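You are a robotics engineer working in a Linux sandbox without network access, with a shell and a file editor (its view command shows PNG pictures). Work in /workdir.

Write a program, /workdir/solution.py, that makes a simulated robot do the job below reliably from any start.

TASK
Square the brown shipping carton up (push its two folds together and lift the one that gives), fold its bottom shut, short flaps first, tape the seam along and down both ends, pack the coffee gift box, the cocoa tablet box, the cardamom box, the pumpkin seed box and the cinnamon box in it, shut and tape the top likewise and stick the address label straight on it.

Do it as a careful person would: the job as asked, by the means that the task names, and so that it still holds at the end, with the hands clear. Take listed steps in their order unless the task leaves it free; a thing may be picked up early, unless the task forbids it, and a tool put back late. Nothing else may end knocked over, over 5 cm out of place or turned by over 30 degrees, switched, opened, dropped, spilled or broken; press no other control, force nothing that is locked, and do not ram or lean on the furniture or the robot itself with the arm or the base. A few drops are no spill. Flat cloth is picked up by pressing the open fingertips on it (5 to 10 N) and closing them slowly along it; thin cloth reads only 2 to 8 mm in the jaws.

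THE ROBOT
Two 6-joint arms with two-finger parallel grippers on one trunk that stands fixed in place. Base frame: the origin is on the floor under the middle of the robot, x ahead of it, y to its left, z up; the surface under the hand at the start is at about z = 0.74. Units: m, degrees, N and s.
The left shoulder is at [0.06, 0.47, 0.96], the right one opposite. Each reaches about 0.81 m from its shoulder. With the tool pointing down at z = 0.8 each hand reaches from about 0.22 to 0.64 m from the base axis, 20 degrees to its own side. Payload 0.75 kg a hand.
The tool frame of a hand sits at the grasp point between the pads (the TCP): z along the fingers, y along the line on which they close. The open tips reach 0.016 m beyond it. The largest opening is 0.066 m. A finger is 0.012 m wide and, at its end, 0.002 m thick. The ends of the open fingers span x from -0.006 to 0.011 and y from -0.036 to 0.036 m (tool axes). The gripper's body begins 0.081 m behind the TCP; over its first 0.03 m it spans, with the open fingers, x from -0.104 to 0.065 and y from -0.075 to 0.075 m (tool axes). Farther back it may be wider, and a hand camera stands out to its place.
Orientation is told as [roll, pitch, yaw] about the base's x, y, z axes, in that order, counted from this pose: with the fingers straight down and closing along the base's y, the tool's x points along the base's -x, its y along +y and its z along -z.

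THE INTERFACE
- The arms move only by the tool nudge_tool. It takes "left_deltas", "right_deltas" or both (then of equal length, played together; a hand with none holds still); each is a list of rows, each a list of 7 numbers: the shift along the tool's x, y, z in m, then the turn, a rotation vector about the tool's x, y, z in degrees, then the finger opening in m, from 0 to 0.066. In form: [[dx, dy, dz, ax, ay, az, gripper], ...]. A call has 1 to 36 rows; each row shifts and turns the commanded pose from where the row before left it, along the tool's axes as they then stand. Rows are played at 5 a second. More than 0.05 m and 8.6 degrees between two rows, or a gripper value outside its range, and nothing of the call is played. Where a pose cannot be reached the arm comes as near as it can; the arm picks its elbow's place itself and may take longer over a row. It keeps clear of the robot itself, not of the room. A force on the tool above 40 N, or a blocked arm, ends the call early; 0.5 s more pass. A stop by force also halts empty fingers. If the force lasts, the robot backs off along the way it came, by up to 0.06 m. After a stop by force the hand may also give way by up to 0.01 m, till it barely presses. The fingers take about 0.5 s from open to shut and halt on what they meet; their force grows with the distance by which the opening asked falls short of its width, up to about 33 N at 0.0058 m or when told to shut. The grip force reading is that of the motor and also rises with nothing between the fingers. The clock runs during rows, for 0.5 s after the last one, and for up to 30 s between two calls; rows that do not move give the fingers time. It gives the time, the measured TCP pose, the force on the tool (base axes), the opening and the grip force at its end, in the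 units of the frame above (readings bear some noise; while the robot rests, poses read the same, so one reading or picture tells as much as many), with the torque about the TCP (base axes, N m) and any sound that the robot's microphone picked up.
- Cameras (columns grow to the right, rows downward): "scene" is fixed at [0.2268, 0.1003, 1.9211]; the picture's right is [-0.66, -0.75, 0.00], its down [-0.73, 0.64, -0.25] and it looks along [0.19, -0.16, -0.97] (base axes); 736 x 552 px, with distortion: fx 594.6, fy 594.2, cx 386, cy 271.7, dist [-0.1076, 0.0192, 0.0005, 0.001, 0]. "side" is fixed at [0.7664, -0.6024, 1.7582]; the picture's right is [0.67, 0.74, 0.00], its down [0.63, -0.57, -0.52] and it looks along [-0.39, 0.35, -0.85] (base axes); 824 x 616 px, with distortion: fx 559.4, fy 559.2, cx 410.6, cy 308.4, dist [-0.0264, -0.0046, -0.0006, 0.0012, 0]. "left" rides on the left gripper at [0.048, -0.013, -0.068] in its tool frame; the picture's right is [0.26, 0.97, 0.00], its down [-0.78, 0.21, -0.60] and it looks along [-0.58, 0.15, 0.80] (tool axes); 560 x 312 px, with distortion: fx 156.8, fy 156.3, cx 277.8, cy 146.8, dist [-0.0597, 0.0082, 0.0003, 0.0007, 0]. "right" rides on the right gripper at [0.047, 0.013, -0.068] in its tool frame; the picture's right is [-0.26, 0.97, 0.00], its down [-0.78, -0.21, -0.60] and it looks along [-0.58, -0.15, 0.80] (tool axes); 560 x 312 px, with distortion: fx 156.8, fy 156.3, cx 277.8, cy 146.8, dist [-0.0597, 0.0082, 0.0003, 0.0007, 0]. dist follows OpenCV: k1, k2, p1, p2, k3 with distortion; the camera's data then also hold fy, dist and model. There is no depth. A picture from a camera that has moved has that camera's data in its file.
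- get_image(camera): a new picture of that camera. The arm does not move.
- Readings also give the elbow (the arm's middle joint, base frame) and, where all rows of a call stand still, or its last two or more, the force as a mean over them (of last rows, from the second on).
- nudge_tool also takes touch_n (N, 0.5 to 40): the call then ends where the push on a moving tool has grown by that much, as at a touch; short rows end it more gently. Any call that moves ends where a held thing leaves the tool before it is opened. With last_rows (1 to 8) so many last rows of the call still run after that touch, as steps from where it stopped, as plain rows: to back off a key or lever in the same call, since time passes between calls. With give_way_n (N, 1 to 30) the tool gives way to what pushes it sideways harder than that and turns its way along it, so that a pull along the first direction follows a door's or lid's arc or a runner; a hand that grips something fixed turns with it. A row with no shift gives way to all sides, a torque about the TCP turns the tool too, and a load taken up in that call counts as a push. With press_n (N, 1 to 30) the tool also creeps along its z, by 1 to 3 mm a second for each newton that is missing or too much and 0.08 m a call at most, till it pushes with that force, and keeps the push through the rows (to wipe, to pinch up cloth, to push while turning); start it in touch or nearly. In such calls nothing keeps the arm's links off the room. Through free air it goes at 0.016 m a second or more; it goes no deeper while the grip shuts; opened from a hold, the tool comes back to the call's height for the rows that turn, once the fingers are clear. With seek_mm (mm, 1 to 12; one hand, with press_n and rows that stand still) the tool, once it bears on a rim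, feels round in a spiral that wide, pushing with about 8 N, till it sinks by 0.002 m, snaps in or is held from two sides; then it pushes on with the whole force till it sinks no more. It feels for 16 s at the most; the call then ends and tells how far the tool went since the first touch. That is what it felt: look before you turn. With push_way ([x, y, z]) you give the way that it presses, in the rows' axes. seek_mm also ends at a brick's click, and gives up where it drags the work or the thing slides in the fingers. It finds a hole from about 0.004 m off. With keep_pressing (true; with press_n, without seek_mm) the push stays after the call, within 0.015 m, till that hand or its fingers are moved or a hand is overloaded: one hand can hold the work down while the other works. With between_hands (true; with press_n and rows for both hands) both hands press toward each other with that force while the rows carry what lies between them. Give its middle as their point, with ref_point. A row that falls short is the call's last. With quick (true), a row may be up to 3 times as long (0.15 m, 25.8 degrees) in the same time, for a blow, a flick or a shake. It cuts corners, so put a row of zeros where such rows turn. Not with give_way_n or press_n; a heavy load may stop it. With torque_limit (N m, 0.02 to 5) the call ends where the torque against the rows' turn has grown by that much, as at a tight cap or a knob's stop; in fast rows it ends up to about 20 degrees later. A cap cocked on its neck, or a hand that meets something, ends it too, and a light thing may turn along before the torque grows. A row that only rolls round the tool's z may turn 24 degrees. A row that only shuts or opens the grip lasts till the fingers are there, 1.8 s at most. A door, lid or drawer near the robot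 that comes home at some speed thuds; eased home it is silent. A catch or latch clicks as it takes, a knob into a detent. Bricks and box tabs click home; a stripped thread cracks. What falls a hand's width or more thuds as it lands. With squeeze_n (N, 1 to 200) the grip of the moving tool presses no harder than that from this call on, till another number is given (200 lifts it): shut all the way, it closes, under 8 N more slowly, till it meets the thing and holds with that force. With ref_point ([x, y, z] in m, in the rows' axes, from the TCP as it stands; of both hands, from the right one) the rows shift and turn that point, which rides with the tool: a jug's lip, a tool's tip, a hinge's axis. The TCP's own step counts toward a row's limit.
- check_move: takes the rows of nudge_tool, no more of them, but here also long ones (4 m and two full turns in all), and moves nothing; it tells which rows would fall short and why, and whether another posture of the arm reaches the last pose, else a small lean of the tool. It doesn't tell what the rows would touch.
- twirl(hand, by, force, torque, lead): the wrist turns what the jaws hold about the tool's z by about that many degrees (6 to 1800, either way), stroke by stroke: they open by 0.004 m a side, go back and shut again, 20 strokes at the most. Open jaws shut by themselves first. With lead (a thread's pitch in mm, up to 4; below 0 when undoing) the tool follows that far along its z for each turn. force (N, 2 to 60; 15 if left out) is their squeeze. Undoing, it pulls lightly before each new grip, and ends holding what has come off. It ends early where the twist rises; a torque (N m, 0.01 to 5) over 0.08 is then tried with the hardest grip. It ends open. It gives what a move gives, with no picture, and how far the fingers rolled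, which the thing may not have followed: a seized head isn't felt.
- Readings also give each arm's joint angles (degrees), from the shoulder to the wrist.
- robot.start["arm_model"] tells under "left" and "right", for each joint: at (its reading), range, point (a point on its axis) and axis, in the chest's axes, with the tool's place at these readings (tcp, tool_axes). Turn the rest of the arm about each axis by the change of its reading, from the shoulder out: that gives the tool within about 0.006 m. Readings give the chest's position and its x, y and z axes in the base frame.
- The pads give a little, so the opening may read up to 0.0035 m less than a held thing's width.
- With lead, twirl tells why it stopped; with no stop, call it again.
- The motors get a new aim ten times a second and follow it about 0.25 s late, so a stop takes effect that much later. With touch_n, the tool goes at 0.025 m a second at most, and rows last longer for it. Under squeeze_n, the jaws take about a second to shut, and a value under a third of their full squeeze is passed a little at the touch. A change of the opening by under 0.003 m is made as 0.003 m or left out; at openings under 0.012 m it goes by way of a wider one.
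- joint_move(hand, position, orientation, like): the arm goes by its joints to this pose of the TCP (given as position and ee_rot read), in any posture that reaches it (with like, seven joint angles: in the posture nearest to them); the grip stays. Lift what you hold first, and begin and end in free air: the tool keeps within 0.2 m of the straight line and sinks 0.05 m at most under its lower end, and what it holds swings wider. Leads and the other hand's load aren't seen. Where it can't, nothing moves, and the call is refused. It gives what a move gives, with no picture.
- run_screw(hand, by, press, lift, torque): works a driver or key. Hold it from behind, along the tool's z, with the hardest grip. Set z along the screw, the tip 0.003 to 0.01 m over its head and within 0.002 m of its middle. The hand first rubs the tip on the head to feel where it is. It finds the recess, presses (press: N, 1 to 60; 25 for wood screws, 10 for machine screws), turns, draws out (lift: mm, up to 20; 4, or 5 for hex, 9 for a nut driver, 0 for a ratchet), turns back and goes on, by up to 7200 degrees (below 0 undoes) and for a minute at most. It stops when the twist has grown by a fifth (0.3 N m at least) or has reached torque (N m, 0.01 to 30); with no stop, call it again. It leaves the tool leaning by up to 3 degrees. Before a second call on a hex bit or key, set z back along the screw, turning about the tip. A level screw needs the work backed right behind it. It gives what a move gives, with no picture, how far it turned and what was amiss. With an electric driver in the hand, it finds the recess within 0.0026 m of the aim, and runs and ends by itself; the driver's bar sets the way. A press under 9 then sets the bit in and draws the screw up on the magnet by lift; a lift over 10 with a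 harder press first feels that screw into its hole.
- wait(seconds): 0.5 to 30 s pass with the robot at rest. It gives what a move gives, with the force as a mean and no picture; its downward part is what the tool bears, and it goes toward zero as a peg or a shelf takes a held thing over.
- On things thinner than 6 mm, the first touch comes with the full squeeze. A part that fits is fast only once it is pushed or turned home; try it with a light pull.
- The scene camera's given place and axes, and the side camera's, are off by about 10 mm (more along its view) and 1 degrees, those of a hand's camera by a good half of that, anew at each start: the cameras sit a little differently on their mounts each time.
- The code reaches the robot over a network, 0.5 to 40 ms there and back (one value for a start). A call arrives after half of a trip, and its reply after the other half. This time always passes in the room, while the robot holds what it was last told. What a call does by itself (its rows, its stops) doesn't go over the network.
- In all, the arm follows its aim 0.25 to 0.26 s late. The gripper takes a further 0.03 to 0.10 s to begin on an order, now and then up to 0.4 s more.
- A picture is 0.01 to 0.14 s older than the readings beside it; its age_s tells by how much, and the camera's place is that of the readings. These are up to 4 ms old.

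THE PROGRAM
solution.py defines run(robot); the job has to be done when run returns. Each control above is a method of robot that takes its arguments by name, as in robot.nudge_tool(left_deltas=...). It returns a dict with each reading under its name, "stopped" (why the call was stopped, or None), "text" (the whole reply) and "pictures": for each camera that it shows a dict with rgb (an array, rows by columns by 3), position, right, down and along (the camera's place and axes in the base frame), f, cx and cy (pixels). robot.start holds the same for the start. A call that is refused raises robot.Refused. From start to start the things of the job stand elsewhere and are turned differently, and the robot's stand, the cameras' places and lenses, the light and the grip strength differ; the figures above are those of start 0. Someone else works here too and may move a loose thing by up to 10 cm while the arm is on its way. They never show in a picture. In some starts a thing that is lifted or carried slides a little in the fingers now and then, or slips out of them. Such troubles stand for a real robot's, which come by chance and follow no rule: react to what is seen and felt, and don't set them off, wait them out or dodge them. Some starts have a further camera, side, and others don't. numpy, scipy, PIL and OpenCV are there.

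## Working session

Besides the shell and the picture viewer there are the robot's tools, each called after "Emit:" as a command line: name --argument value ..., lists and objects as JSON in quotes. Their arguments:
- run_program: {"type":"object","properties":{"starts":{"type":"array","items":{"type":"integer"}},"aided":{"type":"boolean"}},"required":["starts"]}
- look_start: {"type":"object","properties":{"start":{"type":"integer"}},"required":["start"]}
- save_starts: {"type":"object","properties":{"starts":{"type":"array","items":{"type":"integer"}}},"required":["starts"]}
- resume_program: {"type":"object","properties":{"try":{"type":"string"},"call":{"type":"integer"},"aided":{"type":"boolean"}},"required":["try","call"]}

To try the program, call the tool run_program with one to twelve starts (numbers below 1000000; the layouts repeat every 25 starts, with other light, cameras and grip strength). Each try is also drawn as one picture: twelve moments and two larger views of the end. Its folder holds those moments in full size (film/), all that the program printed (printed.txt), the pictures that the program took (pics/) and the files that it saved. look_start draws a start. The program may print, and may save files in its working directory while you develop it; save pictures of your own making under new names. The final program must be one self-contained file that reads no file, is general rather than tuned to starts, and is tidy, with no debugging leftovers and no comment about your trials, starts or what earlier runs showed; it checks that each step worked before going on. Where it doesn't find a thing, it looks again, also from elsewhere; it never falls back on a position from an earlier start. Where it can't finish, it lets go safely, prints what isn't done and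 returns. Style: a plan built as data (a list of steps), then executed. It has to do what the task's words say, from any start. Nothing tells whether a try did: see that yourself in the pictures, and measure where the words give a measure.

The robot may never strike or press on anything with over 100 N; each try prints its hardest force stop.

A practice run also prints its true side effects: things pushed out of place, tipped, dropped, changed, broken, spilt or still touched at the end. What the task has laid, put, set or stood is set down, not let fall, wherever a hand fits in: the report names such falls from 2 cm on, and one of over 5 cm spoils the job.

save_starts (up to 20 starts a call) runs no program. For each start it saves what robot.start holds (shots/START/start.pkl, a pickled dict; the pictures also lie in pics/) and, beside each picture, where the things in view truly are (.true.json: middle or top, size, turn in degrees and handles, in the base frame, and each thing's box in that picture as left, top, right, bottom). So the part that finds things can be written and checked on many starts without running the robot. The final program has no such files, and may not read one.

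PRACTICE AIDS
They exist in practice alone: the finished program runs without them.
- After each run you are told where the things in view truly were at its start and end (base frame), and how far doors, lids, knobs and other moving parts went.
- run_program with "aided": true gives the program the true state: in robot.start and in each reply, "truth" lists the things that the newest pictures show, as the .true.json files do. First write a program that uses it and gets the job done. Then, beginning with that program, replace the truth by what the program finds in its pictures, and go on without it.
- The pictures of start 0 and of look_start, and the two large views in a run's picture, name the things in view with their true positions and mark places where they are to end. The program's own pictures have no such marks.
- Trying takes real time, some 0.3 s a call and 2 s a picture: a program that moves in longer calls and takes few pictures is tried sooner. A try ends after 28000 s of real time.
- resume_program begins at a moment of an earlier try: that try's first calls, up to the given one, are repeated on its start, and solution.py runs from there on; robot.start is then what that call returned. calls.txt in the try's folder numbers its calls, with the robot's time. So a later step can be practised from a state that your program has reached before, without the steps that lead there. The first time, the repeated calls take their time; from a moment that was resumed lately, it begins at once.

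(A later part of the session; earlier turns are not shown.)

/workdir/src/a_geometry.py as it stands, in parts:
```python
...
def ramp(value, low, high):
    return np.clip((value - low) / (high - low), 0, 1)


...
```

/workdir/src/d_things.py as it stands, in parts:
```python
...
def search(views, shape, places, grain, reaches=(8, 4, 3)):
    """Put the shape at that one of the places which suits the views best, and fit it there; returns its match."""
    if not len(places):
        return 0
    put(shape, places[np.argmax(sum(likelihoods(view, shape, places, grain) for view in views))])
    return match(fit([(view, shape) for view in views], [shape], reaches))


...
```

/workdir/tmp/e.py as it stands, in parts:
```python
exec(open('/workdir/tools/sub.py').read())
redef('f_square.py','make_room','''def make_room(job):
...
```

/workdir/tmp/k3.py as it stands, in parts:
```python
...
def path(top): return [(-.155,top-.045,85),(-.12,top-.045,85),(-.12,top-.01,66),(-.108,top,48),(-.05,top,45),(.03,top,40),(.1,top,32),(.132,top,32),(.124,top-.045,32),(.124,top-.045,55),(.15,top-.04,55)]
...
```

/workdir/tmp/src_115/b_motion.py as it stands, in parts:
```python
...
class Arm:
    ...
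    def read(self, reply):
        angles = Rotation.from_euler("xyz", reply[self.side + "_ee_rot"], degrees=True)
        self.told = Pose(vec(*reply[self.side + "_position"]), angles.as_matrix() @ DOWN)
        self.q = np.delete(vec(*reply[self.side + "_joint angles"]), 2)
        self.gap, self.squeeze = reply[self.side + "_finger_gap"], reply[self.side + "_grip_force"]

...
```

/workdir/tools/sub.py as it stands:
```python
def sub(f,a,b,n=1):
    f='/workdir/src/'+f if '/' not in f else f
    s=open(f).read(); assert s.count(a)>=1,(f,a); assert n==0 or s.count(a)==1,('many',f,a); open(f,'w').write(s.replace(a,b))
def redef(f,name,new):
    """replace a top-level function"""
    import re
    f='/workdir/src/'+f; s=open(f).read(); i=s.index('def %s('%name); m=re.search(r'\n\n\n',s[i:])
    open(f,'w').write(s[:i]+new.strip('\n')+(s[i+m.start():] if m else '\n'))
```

```bash
cd /workdir; cat src/h_tape.py
```

```text
# --------------------------------------------------------------------------- the tape gun

GRIP = Pose(vec(0.045, 0, 0), DOWN @ rot_z(180))  # the tool on the gun's handle
ROLLER, ROLLER_RADIUS = vec(0.2293, -0.031, 0), 0.0173
OVER_FLAPS = 1.06  # at this height the roller passes over standing flaps
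STIFFNESS = 500  # of the arm that holds the gun, in N/m
END, TOP = vec(LENGTH / 2, LONG_HINGE) + SHEET / 2 + ROLLER_RADIUS  # where the roller's axis runs
TWIST = vec(0.001, 0, 0, 0, 0, 2.5)  # a small shift and turn of the gun in the fingers
HANGING_HIGH, HANGING_LOW = Posture((20, 0, 65, 0, 25, 0), 0), Posture((20, 0, 118, 0, -28, 0), 0)


def on_gun(arm, gun):
    """The pose in which to take the lying gun, as near to its direction as the wrist rolls."""
    point = gun.centre + GRIP.p[0] * heading(gun.yaw) + (GUN_LEVEL - 0.002) * Z
    poses = (Pose(point, rot_z(gun.yaw - turn) @ GRIP.R, 0.055) for turn in range(360))
    return next(pose for pose in poses if -167 < arm.joints_for(arm.eased(pose))[5] < 0)


def rolling_up(arm, grasp):
    """Poses that stand the gun up on its roller, since held level it would twist out of the fingers."""
    yaw, foot, poses, pitch = yaw_of(grasp.R[:, 0]), vec(0.193, -0.036, -0.029), [], 0
    for roll, least in ((0, 12), (6, 24), (16, 34), (30, 42), (45, 48), (60, 52), (75, 56), (90, 60)):
        for pitch in range(max(pitch, least), 90):
            axes = rot_z(yaw) @ rot_y(pitch) @ rot_x(roll)
            drawn = foot[0] * (1 - cos(pitch)) + (grasp.p[0] - 0.4) * ramp(roll, 0, 30)
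            pose = Pose(grasp.p + (rot_z(yaw) - axes) @ foot - drawn * heading(yaw), axes @ GRIP.R, 0)
            if -171 < arm.joints_for(pose, vec(0, 0, 0, 45, 90, -170))[5] < 0:
                break
        poses.append(pose)
    return poses


def with_roller_at(point, yaw, pitch, slip=(0,) * 6):
    """The tool's pose with the roller at the point and the handle rising from it toward yaw."""
    axes = rot_z(yaw + 180) @ rot_x(90) @ rot_z(-pitch)
    return Pose(point - axes @ (ROLLER - GRIP.p + slip[:3]), axes @ rotation(slip[3:]).T @ GRIP.R, 0)


def roller_of(tool):
    return tool.p + tool.R @ GRIP.R.T @ (ROLLER - GRIP.p)


def holds_gun(arm):
    return 0.017 < arm.gap < 0.028


def take_gun(job):
    rig, arm = job.rig, job.rig.right
    job.hover_over("tape gun", arm, partial(on_gun, arm), 0.07)
    grasp = on_gun(arm, job.loose["tape gun"])
    rig.move(right=backed(grasp, 0.033), step=0.012)
    rig.move(right=grasp, step=0.008)
    rig.settle("right")
    rig.grip(right=0)
    inhand('shut')
    require(holds_gun(arm), "the gun's handle is not between the fingers")
    rising = rolling_up(arm, grasp)
    rig.move(right=rising, step=0.012, turn=4)
    job.taken, job.gun_place = Taken(arm, "tape gun", grasp), job.gun_place or grasp
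    inhand('rolled')
    rig.move(right=shifted(rising[-1], 0.07 * Z))
    rig.settle("right")
    inhand('up')
    require(holds_gun(arm), "the tape gun has slipped from the fingers")
    rig.move(right=with_roller_at(vec(0.48, -0.4, 1), 165, 75), step=0.02, turn=5)
    rig.move(right=HANGING_HIGH, step=0.02, turn=5, by_joints=True)
    inhand('high')
    rig.leap(arm, HANGING_LOW)
    rig.settle("right")
    inhand('low')
    require(holds_gun(arm), "the tape gun has slipped from the fingers")


def held_gun(tool, *slip):
    axes = tool.R @ GRIP.R.T @ rotation(slip[3:])
    return placed(GUN_TAPE, tool.p + axes @ (slip[:3] - GRIP.p), axes)


class Stroke:
    """Leads the roller over the carton. A stage is a place along and up, the gun's pitch, a push along the seam and a weight."""

    def __init__(self, job):
        self.job, self.rig, self.arm = job, job.rig, job.rig.right
        self.slip = vec(-0.005, 0, 0, 0, 3, 0)  # how the gun is shifted and turned in the fingers
        self.high = 0  # how far the arm runs above its goal

    def look(self):
        """Measure the slip from above and from the left hand."""
        gun = Shape(partial(held_gun, self.arm.pose), ("tape", "not tape"), self.slip, (0.007, 0.003, 0.004, 1, 5, 2))
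        views = self.job.glance(), self.job.eyes.look("left")
        require(views[0], "the carton is not where it was")
        sightings = fit([(view, gun) for view in views], [gun], (24, 12, 5, 3))
        inhand('measured %s %s' % (mm((rotation(gun.value[3:]) @ (gun.value[:3] - GRIP.p + ROLLER)) @ GRIP.R), ['%.2f' % match([s]) for s in sightings]))
        require(match(sightings) > 0.2, "the tape gun does not hang as it should")
        self.slip = gun.value

    def pose(self, along, up, pitch, push=0, weight=0):
        force, loose = vec(push, -weight), vec(-sin(pitch + 9), cos(pitch + 9))  # the handle gives this way in the fingers
        bend, site = force @ loose / 280, self.job.site
        along, up = vec(along, up - self.high) + force / STIFFNESS + bend * loose
        aside = 0.0005 * max(push, 0) - 0.0008 * max(weight, 0) - 0.002  # the arm gives sideways as well
        return with_roller_at(site.at(along, aside, up), site.yaw, pitch - np.degrees(bend / 0.187), self.slip)

    def fly(self, *stages):
        self.rig.move(right=[self.pose(*stage) for stage in stages], step=0.012)

    def roll(self, *stages):
        """Go slowly through the stages; returns what was heard."""
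        del self.rig.sounds[:]
        self.rig.move(right=[self.pose(*stage) for stage in stages], step=0.004, turn=3, rest=0)
        rolled('', stages[-1])
        return self.rig.sounds

    def lay(self, stage):
        """Roll along the top, and bear down harder till tape is heard to come off; returns whether it is."""
        for _ in range(4):
            if "rip" in self.roll(stage):
                return True
            self.high += 0.004
        return False

    def twist(self, weak, firm):
        """Allow for so many twists of the gun in a weak grip and in a firm one."""
        self.slip = self.slip + TWIST * np.interp(self.arm.squeeze, (18, 33), (weak, firm))

    def bear(self, stage, force):
        """Roll along a wall; returns whether tape is heard to come off.

        The gun twists away in the fingers, so the hand turns after it till then, or till the arm feels the force."""
        way = np.sign(stage[3])
        for _ in range(6):
            if "rip" in self.roll(stage) or -way * self.arm.lag @ self.job.site.along > force / STIFFNESS:
                break
            self.twist(way, way)
        return "rip" in self.rig.sounds


def tape_far_end(job):
    """Roll the tape up the far end and over the edge."""
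    stroke = job.stroke = Stroke(job)
    stroke.fly((-0.18, 0.1, 85))
    job.rig.settle("right")
    stroke.look()
    stroke.fly((-END - 0.035, 0.015, 85), (-END - 0.008, 0.02, 85))
    hanging, caught = stroke.slip, []
    stroke.twist(3.5, 0)
    for up, pitch in ((0.02, 84), (0.038, 83), (0.056, 82)):
        stroke.high = stroke.arm.lag[2]
        caught.append(stroke.bear((-END, up, pitch, 10), 5.5))
    require(any(caught), "the tape has not caught on the carton")
    stroke.slip = hanging
    stuck = "rip" in stroke.roll((-END, 0.058, 82, 1), (-END + 0.003, TOP + 0.015, 83), (-0.116, TOP + 0.02, 83))
    stroke.look()
    stroke.high = 0
    (stroke.roll if stuck else stroke.lay)((-0.116, TOP, 80, 0, 6))
    require(stroke.lay((-0.09, TOP, 76, 0.5, 5)), "the tape has not caught on the flaps")


def beside_seam(site, up):
    return tips_at(site.at(0.02, 0.066, LONG_HINGE + up), aim(-Z - 0.75 * site.across - 0.7 * site.along, y=site.across), 0)


def tape_seam(job):
    """Make way with the left hand, and roll the tape along the seam."""
    rig, site, stroke = job.rig, job.site, job.stroke
    rig.move(left=shifted(rig.left.goal, 0.065 * Z), step=0.008)
    rig.move(left=[on_seam(site, 0.04, 0.03, 0.066, 0, 32, 20), beside_seam(site, 0.04)])
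    rig.move(left=beside_seam(site, -0.019), step=0.008)
    for along, pitch in zip(np.linspace(-0.06, 0.095, 6), np.linspace(69, 34, 6)):
        require(stroke.lay((along, TOP, pitch, 1.5, 4)), "the tape does not stick along the seam")
    job.glance()


def tape_near_end(job):
    """Roll the tape over the edge and down the near end, and cut it."""
    stroke = job.stroke
    stroke.roll((0.12, TOP, 33, 2.5, 3), (END, TOP, 32, 3), (END + 0.006, TOP - 0.01, 30, 2))
    stroke.high = stroke.arm.lag[2]
    stroke.roll((END, 0.038, 30, -5.5, 1))
    stroke.twist(-6, -2.5)
    for up in (0.038, 0.022, 0.006):
        stroke.bear((END, up, 30, -5.5, 1), 4.3)
    cut = any("snap" in stroke.roll((END + out, up, pitch, -3, -1))  # the blade cuts only a taut tape
              for out, up, pitch in ((0, 0.018, 38), (0, 0.015, 46), (0, 0.012, 52), (0, 0.009, 58), (0.01, 0.004, 62),
                                     (0.025, 0, 66), (0.04, -0.004, 66), (0.055, -0.008, 66)))
    stroke.fly((END + 0.045, 0.012, 60), (END + 0.045, 0.11, 60))
    job.rig.move(left=backed(beside_seam(job.site, 0.02), 0.08))
    require(cut or "snap" in job.rig.sounds, "the tape has not been cut")


def put_gun_back(job):
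    rig, arm, site = job.rig, job.rig.right, job.site
    rig.swing(left=PARKED)
    if arm.q[4] < 0:
        rig.move(right=with_roller_at(flat(site.at(-0.03, -0.12, 0)) + OVER_FLAPS * Z, site.yaw, 80), step=0.02, turn=5)
        rig.move(right=HANGING_LOW, step=0.02, turn=5, by_joints=True)
        rig.leap(arm, HANGING_HIGH)
    laid = shifted(job.gun_place, 0.002 * Z - 0.012 * job.gun_place.R[:, 0], 0)  # taping draws the gun out of the fingers
    rising = rolling_up(arm, laid)
    rig.move(right=[with_roller_at(vec(0.48, -0.4, 1), 165, 75), shifted(rising[-1], 0.07 * Z)], step=0.02, turn=5)
    rig.settle("right")
    inhand('over')
    require(holds_gun(arm), "the tape gun has slipped from the fingers")
    rig.move(right=rising[::-1] + [laid], step=0.012, turn=4)
    inhand('laid')
    rig.grip(right=0.055)
    rig.move(right=backed(arm.goal, 0.12), step=0.015)
    job.taken = job.gun_place = None
    arm.trim[:] = 0
    rig.swing(right=PARKED)


def taped(view, site, middles):
    """Whether the view has the tape, which is redder than the card beside it, at all those points of the seam's line."""
    lanes = np.array(middles)[:, None] + np.outer((-0.016, -0.005, 0.005, 0.016, -0.055, 0.055), site.across)
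    red = view.sample(view.colours, view.project(lanes.reshape(-1, 3)).reshape(len(lanes), -1, 2))[..., 0]
    log('   orange', (red[:, :4].mean(1) - np.median(red[:, 4:])).round(2))
    keep(view)
    return red[:, :4].mean(1).min() > np.median(red[:, 4:]) + 0.06


def check_tape(job):
    """Look at the seam from above, and at either end of it from a hand."""
    view, site = job.glance(), job.site
    require(view and taped(view, site, [site.at(along, 0, LONG_HINGE) for along in np.linspace(-0.11, 0.11, 12)]),
            "the seam is not taped all along")
    job.rig.swing(*(Pose(site.at(way * 0.22, way * 0.13, 0.09), rot_z(site.yaw + 52 + way * 90) @ DOWN, OPEN) for way in (1, -1)))
    tails = [taped(job.eyes.look(side), site, [site.at(way * (LENGTH + SHEET) / 2, 0, up) for up in (0.039, 0.028, 0.017, 0.004)])
             for side, way in zip(SIDES, (1, -1))]
    job.rig.swing(PARKED, PARKED)
    require(all(tails), "the tape does not run down both ends")
```

```bash
cd /workdir; cat > tools/lateral.py <<'EOF'
import sys,glob,re,os
for d in sorted(sum((glob.glob('/workdir/runs/%s*'%r) for r in sys.argv[1].split(',')),[])):
    if not os.path.exists(d+'/log.txt'): continue
    step='';cur=None
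    for l in open(d+'/log.txt'):
        if l.startswith('MARK'):
            step=l.split()[2]
            if step=='tape_far_end': cur={'tape_far_end':[],'tape_seam':[],'tape_near_end':[]}; o=[]
        m=re.search(r'want \[(.*?)\] (\S+) true \[(.*?)\].* rips (\d+)',l)
        if m and cur: cur[step].append((list(map(int,m.group(3).split())),int(m.group(4))))
        if l.startswith('   orange') and cur:
            o.append(min(map(float,l[l.index('[')+1:l.index(']')].split())))
            if len(o)==3:
                f,s,n=cur.values()
                print(os.path.basename(d)[:12].ljust(12),'far',f[0][0][1],f[-1][0][1],'seam',s[0][0][1],s[-1][0][1],'near',[x[0][1] for x in n][::2],'z',n[0][0][2],n[1][0][2],'rips',''.join(str(x[1]) for x in n),o); cur=None
EOF
python tools/lateral.py 112,114,116,117
```

```text
112_start10  far -2 -3 seam -1 2 near [0, -1, -2, 0] z 50 35 rips 01001000 [0.18, 0.27, 0.15]
112_start10  far -5 -7 seam -3 -5 near [-10, -12, -14] z 47 37 rips 110011 [0.18, 0.3, 0.19]
112_start12  far -6 -6 seam -7 -3 near [-3, -6, -7, -5, -7, -6] z 48 39 rips 010000010000 [0.16, 0.27, 0.11]
112_start12  far -6 -3 seam -1 -1 near [-4, -7, -5, -7] z 34 36 rips 11001000 [0.15, 0.28, 0.18]
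112_start14  far -4 -6 seam -7 -9 near [-11, -10, -9, -10] z 49 36 rips 11001000 [0.17, 0.28, 0.18]
112_start14  far -3 1 seam 2 -1 near [-4, -3, -8, -8] z 52 34 rips 11011000 [0.16, 0.3, 0.2]
112_start15  far 1 -7 seam -7 -9 near [-10, -9, -9, -10, -8, -12, -10] z 48 33 rips 1011000000000 [0.18, 0.28, 0.14]
112_start15  far -1 0 seam 0 -2 near [-6, -7, -12, -11] z 49 38 rips 1010011 [0.17, 0.29, 0.19]
112_start9   far 0 -3 seam 1 -2 near [-2, 0, 2, 2] z 55 37 rips 00101000 [0.15, 0.27, 0.15]
112_start9   far -8 -7 seam -7 -7 near [-8, -10, -11, -10] z 49 40 rips 11011000 [0.15, 0.28, 0.19]
114_start11  far 0 -4 seam -4 -4 near [-2, -5, -3, -4] z 48 36 rips 00101000 [0.19, 0.28, 0.17]
114_start11  far -8 -7 seam -7 -8 near [-8, -13, -15, -16] z 52 39 rips 11010000 [0.19, 0.12, 0.18]
114_start16  far 3 -1 seam 0 -3 near [-3, -1, -1, -2] z 54 41 rips 11011000 [0.2, 0.27, 0.16]
114_start16  far -4 -5 seam -3 -5 near [-10, -10, -11, -9] z 54 35 rips 11002000 [0.21, 0.28, 0.19]
114_start17  far -5 -7 seam -7 -6 near [-6, -5, -4, -5] z 52 35 rips 11001000 [0.17, 0.27, 0.13]
114_start17  far -10 -5 seam -4 -4 near [-9, -8, -9, -9] z 52 40 rips 11011000 [0.17, 0.27, 0.19]
114_start18  far 0 -2 seam 0 -4 near [-6, -3, -4, -5] z 48 33 rips 11001000 [0.18, 0.29, 0.17]
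114_start18  far -8 -7 seam -4 -3 near [-9, -9, -10, -12] z 54 40 rips 11011000 [0.18, 0.29, 0.21]
114_start19  far -1 -2 seam 1 -1 near [-4, -3, -4, -7] z 54 39 rips 01011000 [0.14, 0.27, 0.11]
114_start19  far -3 -2 seam -1 -4 near [-10, -9, -11, -12] z 47 42 rips 11011000 [0.14, 0.28, 0.19]
114_start20  far 0 -6 seam -4 -3 near [-1, -1, -1, -4] z 51 37 rips 00110000 [0.18, 0.27, 0.13]
116_start11  far 0 -6 seam -4 -9 near [-7, -9, -8, -9] z 46 39 rips 11011000 [0.18, 0.28, 0.17]
116_start11  far -9 -6 seam -5 -7 near [-9, -13, -15] z 53 38 rips 110011 [0.2, 0.28, 0.18]
116_start13  far 1 -5 seam -2 -4 near [-6, -5, -6, -7, -6] z 52 35 rips 001001000 [0.19, 0.28, 0.17]
116_start13  far -2 -1 seam -1 -2 near [-7, -7, -11, -10] z 47 38 rips 11002000 [0.18, 0.27, 0.18]
116_start17  far -3 -4 seam -1 -3 near [-1, 2, 2, 0] z 53 40 rips 11011000 [0.17, 0.26, 0.1]
116_start17  far -7 -3 seam -1 -4 near [-9, -9, -10, -9] z 49 40 rips 11011000 [0.17, 0.28, 0.19]
116_start20  far 2 -4 seam -2 -7 near [-6, -4, -2, -8, -6] z 41 29 rips 001100000 [0.18, 0.27, 0.11]
116_start20  far -4 -7 seam -4 -8 near [-9, -9, -13, -14, -13] z 47 33 rips 1010002000 [0.17, 0.31, 0.19]
116_start22  far -1 -5 seam -3 -4 near [-5, -6, -4, -5] z 57 39 rips 01011000 [0.1, 0.27, 0.12]
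116_start22  far -4 -5 seam -5 -7 near [-11, -10, -14, -15] z 55 42 rips 11011000 [0.1, 0.28, 0.18]
116_start4   far 2 -2 seam -3 -6 near [-10, -8, -7, -10] z 50 35 rips 10101000 [0.15, 0.27, 0.12]
116_start4   far -4 -1 seam 2 -1 near [-6, -6, -7] z 50 37 rips 110011 [0.14, 0.27, 0.18]
117_start0   far -1 -1 seam -1 1 near [-2, -3, -3, -2] z 54 40 rips 00111000 [0.15, 0.27, 0.13]
117_start0   far -1 -1 seam 0 -3 near [-9, -8, -11] z 47 39 rips 110112 [0.15, 0.29, 0.2]
117_start1   far 1 -6 seam -6 -8 near [-7, -7, -7, -10, -8] z 41 26 rips 101100000 [0.18, 0.28, 0.15]
117_start1   far -6 -7 seam -7 -14 near [-16, -16, -16, -18, -20] z 39 26 rips 1000000000 [0.18, 0.0, 0.2]
117_start1   far -5 -9 seam -7 -7 near [-11, -14, -15, -18, -18] z 49 26 rips 101000000 [0.18, 0.14, 0.2]
117_start21  far -1 -3 seam 0 -3 near [-5, -6, -3, -5, -4] z 51 37 rips 001001000 [0.2, 0.28, 0.12]
117_start21  far -8 -6 seam -4 -7 near [-10, -10, -12, -13, -10] z 53 40 rips 110011000 [0.19, 0.29, 0.18]
117_start23  far 0 -8 seam -5 -7 near [-5, -6, -7, -5, -8] z 42 32 rips 1011000000 [0.2, 0.28, 0.18]
117_start23  far -5 -4 seam -4 -9 near [-13, -14, -17, -15, -14] z 43 30 rips 110000000 [0.21, 0.21, 0.22]
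117_start7   far 2 0 seam 0 -2 near [-1, -1, -1, -3] z 52 37 rips 01001000 [0.2, 0.29, 0.17]
117_start7   far -1 -1 seam 0 0 near [-7, -6, -7] z 51 39 rips 110112 [0.2, 0.3, 0.21]
```

```bash
cd /workdir; cat > tmp/ed.py <<'EOF'
exec(open('/workdir/tools/sub.py').read())
sub('h_tape.py','''aside = 0.0005 * max(push, 0) - 0.0008 * max(weight, 0) - 0.002  # the arm gives sideways as well''','''aside = 0.0005 * abs(push) - 0.0008 * max(weight, 0) + 0.001 + 0.003 * ramp(along, 0.1, 0.14)  # the arm gives sideways too''')
EOF
python tmp/ed.py; python tools/dry2.py stand_carton_up,tape_far_end,tape_seam,tape_near_end 2>&1 | tail -12 | cut -c1-200; cat solution.py
```

```text
stand_carton_up r1256 ease   -19 start 11 1256 | rig.move(right=[carried(55, 0.025), carried(72, 0.06), carried(90, 0.0
stand_carton_up r1260 ease   -14 start 11 1260 | rig.move(right=carried(90, lift), step=0.007, rest=0)
tape_seam l speed    -16 start 12 1598 | rig.move(left=[on_seam(site, 0.04, 0.03, 0.066, 0, 32, 20), beside_sea
exec(open('/workdir/dev/h.py').read())
def run(robot): drive(robot,most=3)
```

Emit:
run_program --starts '[5,1001,1005,1011,1012,1024]' --aided true

```text
start 5: the program ran to its end; ended at 1118 s after 471 calls; force stops 0; side effects: none; picture: runs/118_start5/film.png
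truly, at the start (base frame, m): brown shipping carton middle [0.498, 0.154, 0.742], turned -87.0 degrees; coffee gift box middle [0.571, 0.541, 0.76], turned -14.0 degrees; brown shipping carton inside top [0.454, 0.152, 0.828], turned -87.0 degrees; cocoa tablet box middle [0.489, 0.349, 0.758], turned 142.0 degrees; cardamom box middle [0.39, 0.556, 0.755], turned 162.0 degrees; pumpkin seed box middle [0.459, -0.443, 0.756], turned 77.0 degrees; cinnamon box middle [0.622, -0.407, 0.754], turned 111.0 degrees; address label middle [0.63, 0.41, 0.815], turned -90.0 degrees; brown shipping carton back bottom flap middle [0.412, -0.02, 0.752], turned to 0.0 degrees (shut 90.0, open 0.0); brown shipping carton back wall middle [0.506, -0.016, 0.752], turned to 178.0 degrees (shut 90.0, open 0.0); brown shipping carton front bottom flap middle [0.404, 0.15, 0.742], turned to 0.0 degrees (shut 90.0, open 0.0); brown shipping carton left bottom flap middle [0.407, 0.185, 0.749], turned to 0.0 degrees (shut 90.0, open 0.0); brown shipping carton back top flap middle [0.599, -0.012, 0.752], turned to 0.0 degrees (shut 90.0, open 0.0); red tape gun middle [0.529, -0.228, 0.769], turned 5.0 degrees; brown shipping carton left wall middle [0.497, 0.189, 0.749], turned to 2.0 degrees (shut 90.0, open 0.0); brown shipping carton left top flap middle [0.587, 0.193, 0.749], turned to 0.0 degrees (shut 90.0, open 0.0)
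truly, at the end (base frame, m): brown shipping carton middle [0.384, -0.131, 0.792], turned 159.0 degrees; coffee gift box middle [0.455, -0.119, 0.767], turned 69.0 degrees; brown shipping carton inside top [0.415, -0.049, 0.748], turned 159.0 degrees; cocoa tablet box middle [0.351, -0.07, 0.765], turned 71.0 degrees; cardamom box middle [0.395, 0.008, 0.762], turned 69.0 degrees; pumpkin seed box middle [0.487, -0.023, 0.763], turned -111.0 degrees; cinnamon box middle [0.485, -0.04, 0.793], turned 70.0 degrees; address label middle [0.433, -0.011, 0.845], turned -111.0 degrees
truly, parts that move: brown shipping carton back bottom flap turns from 90 (shut) to 0 (open) degrees: 0 at the start, -4.5 to 90.4 on the way, 90 at the end; brown shipping carton back wall turns from 90 (shut) to 0 (open) degrees: 178 at the start, 45 to 178 on the way, 88 at the end; brown shipping carton front bottom flap turns from 90 (shut) to 0 (open) degrees: 0 at the start, -1.4 to 90.3 on the way, 90 at the end; brown shipping carton left bottom flap turns from 90 (shut) to 0 (open) degrees: 0 at the start, -0.9 to 172 on the way, 89.7 at the end; brown shipping carton back top flap turns from 90 (shut) to 0 (open) degrees: 0 at the start, -2.6 to 90.3 on the way, 90.3 at the end; brown shipping carton left wall turns from 90 (shut) to 0 (open) degrees: 2 at the start, 2 to 135 on the way, 92 at the end; brown shipping carton left top flap turns from 90 (shut) to 0 (open) degrees: 0 at the start, -1.2 to 107 on the way, 90 at the end; brown shipping carton front top flap turns from 90 (shut) to 0 (open) degrees: 0 at the start, -7.9 to 90.3 on the way, 90.1 at the end

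start 1001: the program ran to its end; ended at 1117 s after 467 calls; force stops 0; side effects: none; picture: runs/118_start1001/film.png
truly, at the start (base frame, m): coffee gift box middle [0.525, 0.216, 0.76], turned -79.0 degrees; brown shipping carton inside top [0.396, 0.017, 0.828], turned -90.0 degrees; cocoa tablet box middle [0.59, 0.426, 0.758], turned 82.0 degrees; cardamom box middle [0.403, 0.319, 0.755], turned 40.0 degrees; pumpkin seed box middle [0.46, -0.545, 0.756], turned 85.0 degrees; cinnamon box middle [0.633, -0.53, 0.754], turned -90.0 degrees; address label middle [0.705, 0.259, 0.815], turned -93.0 degrees; brown shipping carton left bottom flap middle [0.351, 0.052, 0.749], turned to 0.0 degrees (shut 90.0, open 0.0); brown shipping carton back bottom flap middle [0.346, -0.153, 0.752], turned to 0.0 degrees (shut 90.0, open 0.0); brown shipping carton right bottom flap middle [0.35, -0.188, 0.745], turned to -0.0 degrees (shut 90.0, open 0.0); brown shipping carton front bottom flap middle [0.347, 0.017, 0.742], turned to 0.0 degrees (shut 90.0, open 0.0); brown shipping carton left wall middle [0.441, 0.052, 0.749], turned to 2.0 degrees (shut 90.0, open 0.0); brown shipping carton back wall middle [0.44, -0.153, 0.752], turned to 178.0 degrees (shut 90.0, open 0.0); brown shipping carton right wall middle [0.44, -0.189, 0.745], turned to 2.0 degrees (shut 90.0, open 0.0); brown shipping carton left top flap middle [0.531, 0.051, 0.749], turned to 0.0 degrees (shut 90.0, open 0.0); brown shipping carton back top flap middle [0.534, -0.154, 0.752], turned to 0.0 degrees (shut 90.0, open 0.0)
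truly, at the end (base frame, m): brown shipping carton middle [0.383, -0.132, 0.792], turned 157.0 degrees; coffee gift box middle [0.453, -0.12, 0.767], turned -114.0 degrees; brown shipping carton inside top [0.417, -0.052, 0.748], turned 157.0 degrees; cocoa tablet box middle [0.35, -0.078, 0.765], turned 68.0 degrees; cardamom box middle [0.391, 0.002, 0.762], turned 68.0 degrees; pumpkin seed box middle [0.486, -0.032, 0.763], turned -112.0 degrees; cinnamon box middle [0.481, -0.043, 0.793], turned -111.0 degrees; address label middle [0.434, -0.019, 0.845], turned -112.0 degrees
truly, parts that move: brown shipping carton left bottom flap turns from 90 (shut) to 0 (open) degrees: 0 at the start, -1 to 172 on the way, 89.8 at the end; brown shipping carton back bottom flap turns from 90 (shut) to 0 (open) degrees: 0 at the start, -7.3 to 90.3 on the way, 90 at the end; brown shipping carton right bottom flap turns from 90 (shut) to 0 (open) degrees: -0 at the start, -0 to 172 on the way, 89.8 at the end; brown shipping carton front bottom flap turns from 90 (shut) to 0 (open) degrees: 0 at the start, -0.4 to 90.3 on the way, 90 at the end; brown shipping carton left wall turns from 90 (shut) to 0 (open) degrees: 2 at the start, 2 to 135 on the way, 92 at the end; brown shipping carton back wall turns from 90 (shut) to 0 (open) degrees: 178 at the start, 45 to 178 on the way, 88 at the end; brown shipping carton right wall turns from 90 (shut) to 0 (open) degrees: 2 at the start, 2 to 135 on the way, 92 at the end; brown shipping carton left top flap turns from 90 (shut) to 0 (open) degrees: 0 at the start, -1.3 to 108.9 on the way, 90 at the end

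start 1005: the program ran to its end; ended at 1501 s after 635 calls; force stops 0; side effects: none; picture: runs/118_start1005/film.png
truly, at the start (base frame, m): coffee gift box middle [0.571, 0.541, 0.76], turned -14.0 degrees; brown shipping carton inside top [0.454, 0.152, 0.828], turned -87.0 degrees; cocoa tablet box middle [0.489, 0.349, 0.758], turned 142.0 degrees; cardamom box middle [0.39, 0.556, 0.755], turned 162.0 degrees; pumpkin seed box middle [0.459, -0.443, 0.756], turned 77.0 degrees; cinnamon box middle [0.622, -0.407, 0.754], turned 111.0 degrees; address label middle [0.63, 0.41, 0.815], turned -90.0 degrees; brown shipping carton back bottom flap middle [0.412, -0.02, 0.752], turned to 0.0 degrees (shut 90.0, open 0.0); brown shipping carton right bottom flap middle [0.417, -0.055, 0.745], turned to -0.0 degrees (shut 90.0, open 0.0); brown shipping carton back wall middle [0.506, -0.016, 0.752], turned to 178.0 degrees (shut 90.0, open 0.0); brown shipping carton right wall middle [0.507, -0.051, 0.745], turned to 2.0 degrees (shut 90.0, open 0.0); brown shipping carton front bottom flap middle [0.404, 0.15, 0.742], turned to 0.0 degrees (shut 90.0, open 0.0); brown shipping carton left bottom flap middle [0.407, 0.185, 0.749], turned to 0.0 degrees (shut 90.0, open 0.0); brown shipping carton back top flap middle [0.599, -0.012, 0.752], turned to 0.0 degrees (shut 90.0, open 0.0); brown shipping carton left wall middle [0.497, 0.189, 0.749], turned to 2.0 degrees (shut 90.0, open 0.0); brown shipping carton right top flap middle [0.597, -0.047, 0.745], turned to -0.0 degrees (shut 90.0, open 0.0)
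truly, at the end (base frame, m): brown shipping carton middle [0.369, -0.119, 0.792], turned 156.0 degrees; coffee gift box middle [0.44, -0.112, 0.767], turned 70.0 degrees; brown shipping carton inside top [0.404, -0.04, 0.748], turned 156.0 degrees; cocoa tablet box middle [0.335, -0.06, 0.765], turned 68.0 degrees; cardamom box middle [0.379, 0.015, 0.762], turned 65.0 degrees; pumpkin seed box middle [0.477, -0.028, 0.763], turned -115.0 degrees; cinnamon box middle [0.471, -0.037, 0.793], turned 69.0 degrees; address label middle [0.422, -0.004, 0.845], turned -114.0 degrees
truly, parts that move: brown shipping carton back bottom flap turns from 90 (shut) to 0 (open) degrees: 0 at the start, -4.3 to 90.4 on the way, 90 at the end; brown shipping carton right bottom flap turns from 90 (shut) to 0 (open) degrees: -0 at the start, -1.6 to 172 on the way, 89.8 at the end; brown shipping carton back wall turns from 90 (shut) to 0 (open) degrees: 178 at the start, 45 to 178 on the way, 88.1 at the end; brown shipping carton right wall turns from 90 (shut) to 0 (open) degrees: 2 at the start, 2 to 135 on the way, 91.9 at the end; brown shipping carton front bottom flap turns from 90 (shut) to 0 (open) degrees: 0 at the start, -1.4 to 90.4 on the way, 90 at the end; brown shipping carton left bottom flap turns from 90 (shut) to 0 (open) degrees: 0 at the start, 0 to 172 on the way, 89.8 at the end; brown shipping carton back top flap turns from 90 (shut) to 0 (open) degrees: 0 at the start, -1.8 to 90.3 on the way, 90.3 at the end; brown shipping carton left wall turns from 90 (shut) to 0 (open) degrees: 2 at the start, 2 to 135 on the way, 91.9 at the end
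Trouble: the tape has not been cut
Trouble: the tape has not caught on the flaps

start 1011: the program ran to its end; ended at 1133 s after 459 calls; force stops 0; side effects: none; picture: runs/118_start1011/film.png
truly, at the start (base frame, m): coffee gift box middle [0.41, 0.563, 0.76], turned 61.0 degrees; brown shipping carton inside top [0.303, 0.176, 0.828], turned -88.0 degrees; cocoa tablet box middle [0.394, 0.373, 0.758], turned -125.0 degrees; cardamom box middle [0.296, 0.504, 0.755], turned -51.0 degrees; pumpkin seed box middle [0.347, -0.315, 0.756], turned 26.0 degrees; cinnamon box middle [0.487, -0.362, 0.754], turned -65.0 degrees; address label middle [0.62, 0.387, 0.815], turned -88.0 degrees; brown shipping carton back wall middle [0.354, 0.008, 0.752], turned to 178.0 degrees (shut 90.0, open 0.0); brown shipping carton right wall middle [0.355, -0.028, 0.745], turned to 2.0 degrees (shut 90.0, open 0.0); brown shipping carton back bottom flap middle [0.26, 0.004, 0.752], turned to 0.0 degrees (shut 90.0, open 0.0); brown shipping carton back top flap middle [0.448, 0.011, 0.752], turned to 0.0 degrees (shut 90.0, open 0.0); brown shipping carton right bottom flap middle [0.266, -0.031, 0.745], turned to -0.0 degrees (shut 90.0, open 0.0); brown shipping carton right top flap middle [0.445, -0.024, 0.745], turned to -0.0 degrees (shut 90.0, open 0.0); brown shipping carton front bottom flap middle [0.254, 0.174, 0.742], turned to 0.0 degrees (shut 90.0, open 0.0); brown shipping carton front top flap middle [0.441, 0.181, 0.742], turned to 0.0 degrees (shut 90.0, open 0.0); red tape gun middle [0.458, -0.19, 0.769], turned 0.0 degrees
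truly, at the end (base frame, m): brown shipping carton middle [0.375, -0.08, 0.792], turned 160.0 degrees; coffee gift box middle [0.447, -0.072, 0.767], turned -107.0 degrees; cocoa tablet box middle [0.341, -0.024, 0.765], turned -107.0 degrees; cardamom box middle [0.381, 0.056, 0.762], turned -110.0 degrees; pumpkin seed box middle [0.475, 0.022, 0.763], turned -109.0 degrees; cinnamon box middle [0.473, 0.017, 0.793], turned 72.0 degrees; address label middle [0.423, 0.036, 0.845], turned -110.0 degrees
truly, parts that move: brown shipping carton back wall turns from 90 (shut) to 0 (open) degrees: 178 at the start, 45 to 178 on the way, 88 at the end; brown shipping carton right wall turns from 90 (shut) to 0 (open) degrees: 2 at the start, 2 to 135 on the way, 92 at the end; brown shipping carton back bottom flap turns from 90 (shut) to 0 (open) degrees: 0 at the start, -5.5 to 90.4 on the way, 90 at the end; brown shipping carton back top flap turns from 90 (shut) to 0 (open) degrees: 0 at the start, -0.7 to 90.3 on the way, 90.3 at the end; brown shipping carton right bottom flap turns from 90 (shut) to 0 (open) degrees: -0 at the start, -0.1 to 172 on the way, 89.7 at the end; brown shipping carton right top flap turns from 90 (shut) to 0 (open) degrees: -0 at the start, -0 to 110.4 on the way, 90 at the end; brown shipping carton front bottom flap turns from 90 (shut) to 0 (open) degrees: 0 at the start, -2 to 90.3 on the way, 90 at the end; brown shipping carton front top flap turns from 90 (shut) to 0 (open) degrees: 0 at the start, -5.4 to 90.3 on the way, 90.1 at the end

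start 1012: the program ran to its end; ended at 1099 s after 453 calls; force stops 0; side effects: none; picture: runs/118_start1012/film.png
truly, at the start (base frame, m): brown shipping carton middle [0.47, 0.165, 0.742], turned -90.0 degrees; coffee gift box middle [0.357, 0.344, 0.76], turned 16.0 degrees; brown shipping carton inside top [0.425, 0.165, 0.828], turned -90.0 degrees; cocoa tablet box middle [0.371, 0.611, 0.758], turned 53.0 degrees; cardamom box middle [0.412, 0.487, 0.755], turned -128.0 degrees; pumpkin seed box middle [0.323, -0.393, 0.756], turned -79.0 degrees; cinnamon box middle [0.589, -0.378, 0.754], turned -156.0 degrees; address label middle [0.58, 0.41, 0.815], turned -90.0 degrees; brown shipping carton back bottom flap middle [0.376, -0.005, 0.752], turned to 0.0 degrees (shut 90.0, open 0.0); label feeder middle [0.606, 0.41, 0.777], turned -90.0 degrees; brown shipping carton left bottom flap middle [0.38, 0.2, 0.749], turned to 0.0 degrees (shut 90.0, open 0.0); brown shipping carton left wall middle [0.47, 0.2, 0.749], turned to 2.0 degrees (shut 90.0, open 0.0); brown shipping carton back wall middle [0.47, -0.005, 0.752], turned to 178.0 degrees (shut 90.0, open 0.0); brown shipping carton front bottom flap middle [0.376, 0.165, 0.742], turned to 0.0 degrees (shut 90.0, open 0.0); brown shipping carton left top flap middle [0.56, 0.2, 0.749], turned to 0.0 degrees (shut 90.0, open 0.0); brown shipping carton front top flap middle [0.564, 0.165, 0.742], turned to 0.0 degrees (shut 90.0, open 0.0)
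truly, at the end (base frame, m): brown shipping carton middle [0.387, -0.115, 0.792], turned 157.0 degrees; coffee gift box middle [0.456, -0.106, 0.767], turned -109.0 degrees; brown shipping carton inside top [0.421, -0.036, 0.748], turned 157.0 degrees; cocoa tablet box middle [0.348, -0.059, 0.765], turned 68.0 degrees; cardamom box middle [0.399, 0.014, 0.762], turned -113.0 degrees; pumpkin seed box middle [0.49, -0.017, 0.763], turned 66.0 degrees; cinnamon box middle [0.484, -0.027, 0.793], turned -112.0 degrees; address label middle [0.441, 0.0, 0.845], turned -113.0 degrees
truly, parts that move: brown shipping carton back bottom flap turns from 90 (shut) to 0 (open) degrees: 0 at the start, -6.8 to 90.4 on the way, 90 at the end; brown shipping carton left bottom flap turns from 90 (shut) to 0 (open) degrees: 0 at the start, -1.1 to 172 on the way, 89.7 at the end; brown shipping carton left wall turns from 90 (shut) to 0 (open) degrees: 2 at the start, 2 to 135 on the way, 92 at the end; brown shipping carton back wall turns from 90 (shut) to 0 (open) degrees: 178 at the start, 45 to 178 on the way, 88 at the end; brown shipping carton front bottom flap turns from 90 (shut) to 0 (open) degrees: 0 at the start, -1.5 to 90.3 on the way, 90 at the end; brown shipping carton left top flap turns from 90 (shut) to 0 (open) degrees: 0 at the start, -1.3 to 105.3 on the way, 90 at the end; brown shipping carton front top flap turns from 90 (shut) to 0 (open) degrees: 0 at the start, -7.8 to 90.3 on the way, 90.1 at the end; brown shipping carton back top flap turns from 90 (shut) to 0 (open) degrees: 0 at the start, -0.4 to 90.3 on the way, 90.3 at the end

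start 1024: the program ran to its end; ended at 1129 s after 461 calls; force stops 0; side effects: none; picture: runs/118_start1024/film.png
truly, at the start (base frame, m): coffee gift box middle [0.361, 0.523, 0.76], turned 86.0 degrees; brown shipping carton inside top [0.425, 0.165, 0.828], turned -90.0 degrees; cocoa tablet box middle [0.346, 0.417, 0.758], turned 104.0 degrees; cardamom box middle [0.471, 0.377, 0.755], turned 26.0 degrees; pumpkin seed box middle [0.446, -0.381, 0.756], turned -139.0 degrees; cinnamon box middle [0.549, -0.369, 0.754], turned -143.0 degrees; address label middle [0.58, 0.41, 0.815], turned -90.0 degrees; brown shipping carton back bottom flap middle [0.376, -0.005, 0.752], turned to 0.0 degrees (shut 90.0, open 0.0); brown shipping carton right bottom flap middle [0.38, -0.04, 0.745], turned to -0.0 degrees (shut 90.0, open 0.0); brown shipping carton back wall middle [0.47, -0.005, 0.752], turned to 178.0 degrees (shut 90.0, open 0.0); brown shipping carton right wall middle [0.47, -0.04, 0.745], turned to 2.0 degrees (shut 90.0, open 0.0); brown shipping carton front bottom flap middle [0.376, 0.165, 0.742], turned to 0.0 degrees (shut 90.0, open 0.0); brown shipping carton left bottom flap middle [0.38, 0.2, 0.749], turned to 0.0 degrees (shut 90.0, open 0.0); label feeder middle [0.606, 0.41, 0.777], turned -90.0 degrees; brown shipping carton back top flap middle [0.564, -0.005, 0.752], turned to 0.0 degrees (shut 90.0, open 0.0); brown shipping carton left wall middle [0.47, 0.2, 0.749], turned to 2.0 degrees (shut 90.0, open 0.0)
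truly, at the end (base frame, m): brown shipping carton middle [0.391, -0.115, 0.792], turned 159.0 degrees; coffee gift box middle [0.457, -0.105, 0.767], turned -110.0 degrees; brown shipping carton inside top [0.423, -0.034, 0.748], turned 159.0 degrees; cocoa tablet box middle [0.354, -0.058, 0.765], turned 70.0 degrees; cardamom box middle [0.398, 0.018, 0.762], turned 68.0 degrees; pumpkin seed box middle [0.49, -0.015, 0.763], turned -114.0 degrees; cinnamon box middle [0.486, -0.025, 0.793], turned -109.0 degrees; address label middle [0.439, 0.001, 0.845], turned -111.0 degrees
truly, parts that move: brown shipping carton back bottom flap turns from 90 (shut) to 0 (open) degrees: 0 at the start, -5.4 to 90.4 on the way, 90 at the end; brown shipping carton right bottom flap turns from 90 (shut) to 0 (open) degrees: -0 at the start, -0.6 to 172 on the way, 89.8 at the end; brown shipping carton back wall turns from 90 (shut) to 0 (open) degrees: 178 at the start, 45 to 178 on the way, 88 at the end; brown shipping carton right wall turns from 90 (shut) to 0 (open) degrees: 2 at the start, 2 to 135 on the way, 92 at the end; brown shipping carton front bottom flap turns from 90 (shut) to 0 (open) degrees: 0 at the start, -1.5 to 90.3 on the way, 90 at the end; brown shipping carton left bottom flap turns from 90 (shut) to 0 (open) degrees: 0 at the start, -0.8 to 172 on the way, 89.7 at the end; brown shipping carton back top flap turns from 90 (shut) to 0 (open) degrees: 0 at the start, -0.7 to 90.3 on the way, 90.3 at the end; brown shipping carton left wall turns from 90 (shut) to 0 (open) degrees: 2 at the start, 2 to 135 on the way, 92 at the end
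```

```bash
cd /workdir; python tools/brief.py 118 12 | cut -c1-260; python tools/lateral.py 118
```

```text
== 118_start5
   stand_carton_up:REACH 54; tape_near_end:SND 402 snap rip; label 0.95 [0 43] 0.14; The carton is done | last rub_label
== 118_start1001
   rub_label:REACH 464; label 0.95 [-1 37] 0.82; The carton is done | last rub_label
== 118_start1005
  @ tape_near_end 158
      175 want [139 6] 30 true [44 2 133] al -18 ax [1 1] lag [-2 3 1] slid [-2 1] 0.2 fl 90 90 rips 0
      176 want [139 6] 30 true [43 0 140] al -20 ax [2 1] lag [-3 3 1] slid [-2 1] 0.2 fl 90 90 rips 0
      177 want [139 6] 30 true [44 1 149] al -23 ax [2 1] lag [-3 2 0] slid [-2 1] 0.2 fl 90 90 rips 0
      178 want [139 6] 30 true [46 2 156] al -26 ax [2 1] lag [-3 2 0] slid [-2 1] 0.2 fl 90 90 rips 0
      179 want [139 18] 38 true [30 3 160] al -20 ax [1 2] lag [-2 2 -8] slid [-2 1] 0.1 fl 90 90 rips 0
      180 want [139 15] 46 true [10 3 142] al -13 ax [1 3] lag [-3 3 -8] slid [-2 1] 0.1 fl 90 90 rips 0
      181 want [139 12] 52 true [-4 1 124] al -6 ax [1 3] lag [-2 3 -8] slid [-2 1] 0.1 fl 90 90 rips 0
      182 want [139 9] 58 true [-16 -1 106] al -0 ax [2 3] lag [-3 3 -8] slid [-2 1] 0.1 fl 90 90 rips 0
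      183 want [149 4] 62 true [-14 1 97] al 4 ax [1 2] lag [-4 2 -3] slid [-2 1] 0.1 fl 90 90 rips 0
      184 want [164 0] 66 true [-5 2 86] al 7 ax [1 1] lag [-3 2 1] slid [-2 1] 0.1 fl 90 90 rips 0
      185 want [179 -4] 66 true [9 3 80] al 8 ax [0 2] lag [-3 2 0] slid [-2 1] 0.1 fl 90 90 rips 0
      186 want [194 -8] 66 true [25 1 75] al 8 ax [1 2] lag [-2 2 -1] slid [-2 1] 0.1 fl 90 90 rips 0
     TROUBLE 188 tape_near_end the tape has not been cut
     at 188 th=92 c [423 -36 876] yaw=161.9 roll=0 bb=90 fb=90 lb=91 rb=92 lag [0 -1 -2] [1 3 -5]
   lid 93 0.814
  @ tape_far_end 240
     measured [177 29 -1] ['0.65', '0.54'] 244 roller in hand [177 28 -2] turn [0.3 1.8 -0.6] gap 0.0218 lag [1 0 0] [20 34 56 -93 -53 87]
      246 want [-139 20] 84 true [-139 4 15] al 81 ax [0 -2] lag [-13 -4 -14] slid [-2 1] -0.0 fl 90 90 rips 1
      247 want [-139 38] 83 true [-137 5 33] al 80 ax [0 -1] lag [-12 -2 -14] slid [-2 1] -0.0 fl 90 90 rips 1
      248 want [-139 56] 82 true [-136 8 49] al 79 ax [-1 -2] lag [-12 -1 -15] slid [-2 1] -0.0 fl 90 90 rips 1
      249 want [-116 90] 83 true [-118 6 83] al 84 ax [-2 -2] lag [-5 3 -12] slid [-2 1] -0.0 fl 90 90 rips 0
      seen 250 [423 -41] [163 93 90 90 90 90] err [-3 0] yaw 0.1 th 1.1 match 0.78
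     measured [164 40 8] ['0.36', '0.57'] 251 roller in hand [186 28 4] turn [-0.1 -0.4 -0.4] gap 0.0218 lag [6 2 -12] [24 25 77 -79 -53 69]
      252 want [-116 70] 80 true [-120 2 70] al 79 ax [-2 -1] lag [3 1 31] slid [-3 0] -0.1 fl 90 90 rips 1
      253 want [-90 70] 76 true [-114 -2 70] al 71 ax [-1 0] lag [-1 -3 26] slid [-3 -3] -0.1 fl 90 90 rips 0
      254 want [-90 70] 76 true [-113 0 71] al 70 ax [-1 0] lag [0 -2 30] slid [-3 -3] -0.1 fl 90 90 rips 0
      255 want [-90 70] 76 true [-112 0 71] al 70 ax [-1 0] lag [1 -2 33] slid [-3 -3] -0.1 fl 90 90 rips 0
      256 want [-90 70] 76 true [-113 -1 70] al 70 ax [-1 0] lag [2 -2 37] slid [-3 -3] -0.1 fl 90 90 rips 0
     TROUBLE 256 tape_far_end the tape has not caught on the flaps
     at 256 th=92 c [425 -45 876] yaw=163.1 roll=0 bb=90 fb=90 lb=91 rb=92 lag [5 -4 32] [-2 -2 37]
   let_go:SND 262 snap; lid 96 0.805; tape_near_end:SND 570 snap rip; label 0.95 [1 39] -0.21; The carton is done | last rub_label
== 118_start1011
   tape_near_end:SND 398 snap rip; label 0.95 [-2 39] -0.00; The carton is done | last rub_label
== 118_start1012
    orange [0.09 0.12 0.11 0.13]; label 0.95 [-3 40] -0.10; The carton is done | last rub_label
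== 118_start1024
   label 0.95 [-1 38] 0.31; The carton is done | last rub_label
118_start100 far 3 0 seam 3 4 near [5, 7, 8, 5] z 51 36 rips 00101000 [0.18, 0.28, 0.17]
118_start100 far -2 1 seam 2 -2 near [-3, -1, -6, -6] z 53 42 rips 11011000 [0.19, 0.3, 0.2]
118_start100 far 11 -3 seam -3 -4 near [-4, 0, 2, -4] z 49 32 rips 00110000 [0.17, 0.27, 0.15]
118_start100 far 6 4 seam 3 4 near [2, -2, -5, -7] z 54 28 rips 10111100 [0.15, 0.3, 0.21]
118_start101 far 4 -4 seam -2 -1 near [0, 1, 3, 1] z 53 38 rips 00101000 [0.13, 0.25, 0.15]
118_start101 far 0 -1 seam -2 -5 near [-7, -6, -9] z 49 39 rips 110111 [0.12, 0.27, 0.16]
118_start101 far -1 -3 seam 0 4 near [7, 9, 10, 9] z 55 42 rips 01011000 [0.12, 0.26, 0.09]
118_start101 far -4 -3 seam -2 2 near [3, 4, 3, 1] z 56 38 rips 01011000 [0.12, 0.27, 0.18]
118_start102 far 5 -1 seam -2 -4 near [-2, 0, -1, -2] z 52 38 rips 00101000 [0.13, 0.25, 0.11]
118_start102 far -1 -2 seam 1 1 near [-2, 0, -3, -3] z 52 40 rips 10111000 [0.13, 0.27, 0.18]
118_start5   far 11 2 seam 4 2 near [6, 8, 9, 5, 5] z 47 34 rips 001100000 [0.16, 0.28, 0.13]
118_start5   far -1 -3 seam -1 -2 near [1, 0, -2, -3, -1] z 50 33 rips 101110000 [0.15, 0.29, 0.19]
```

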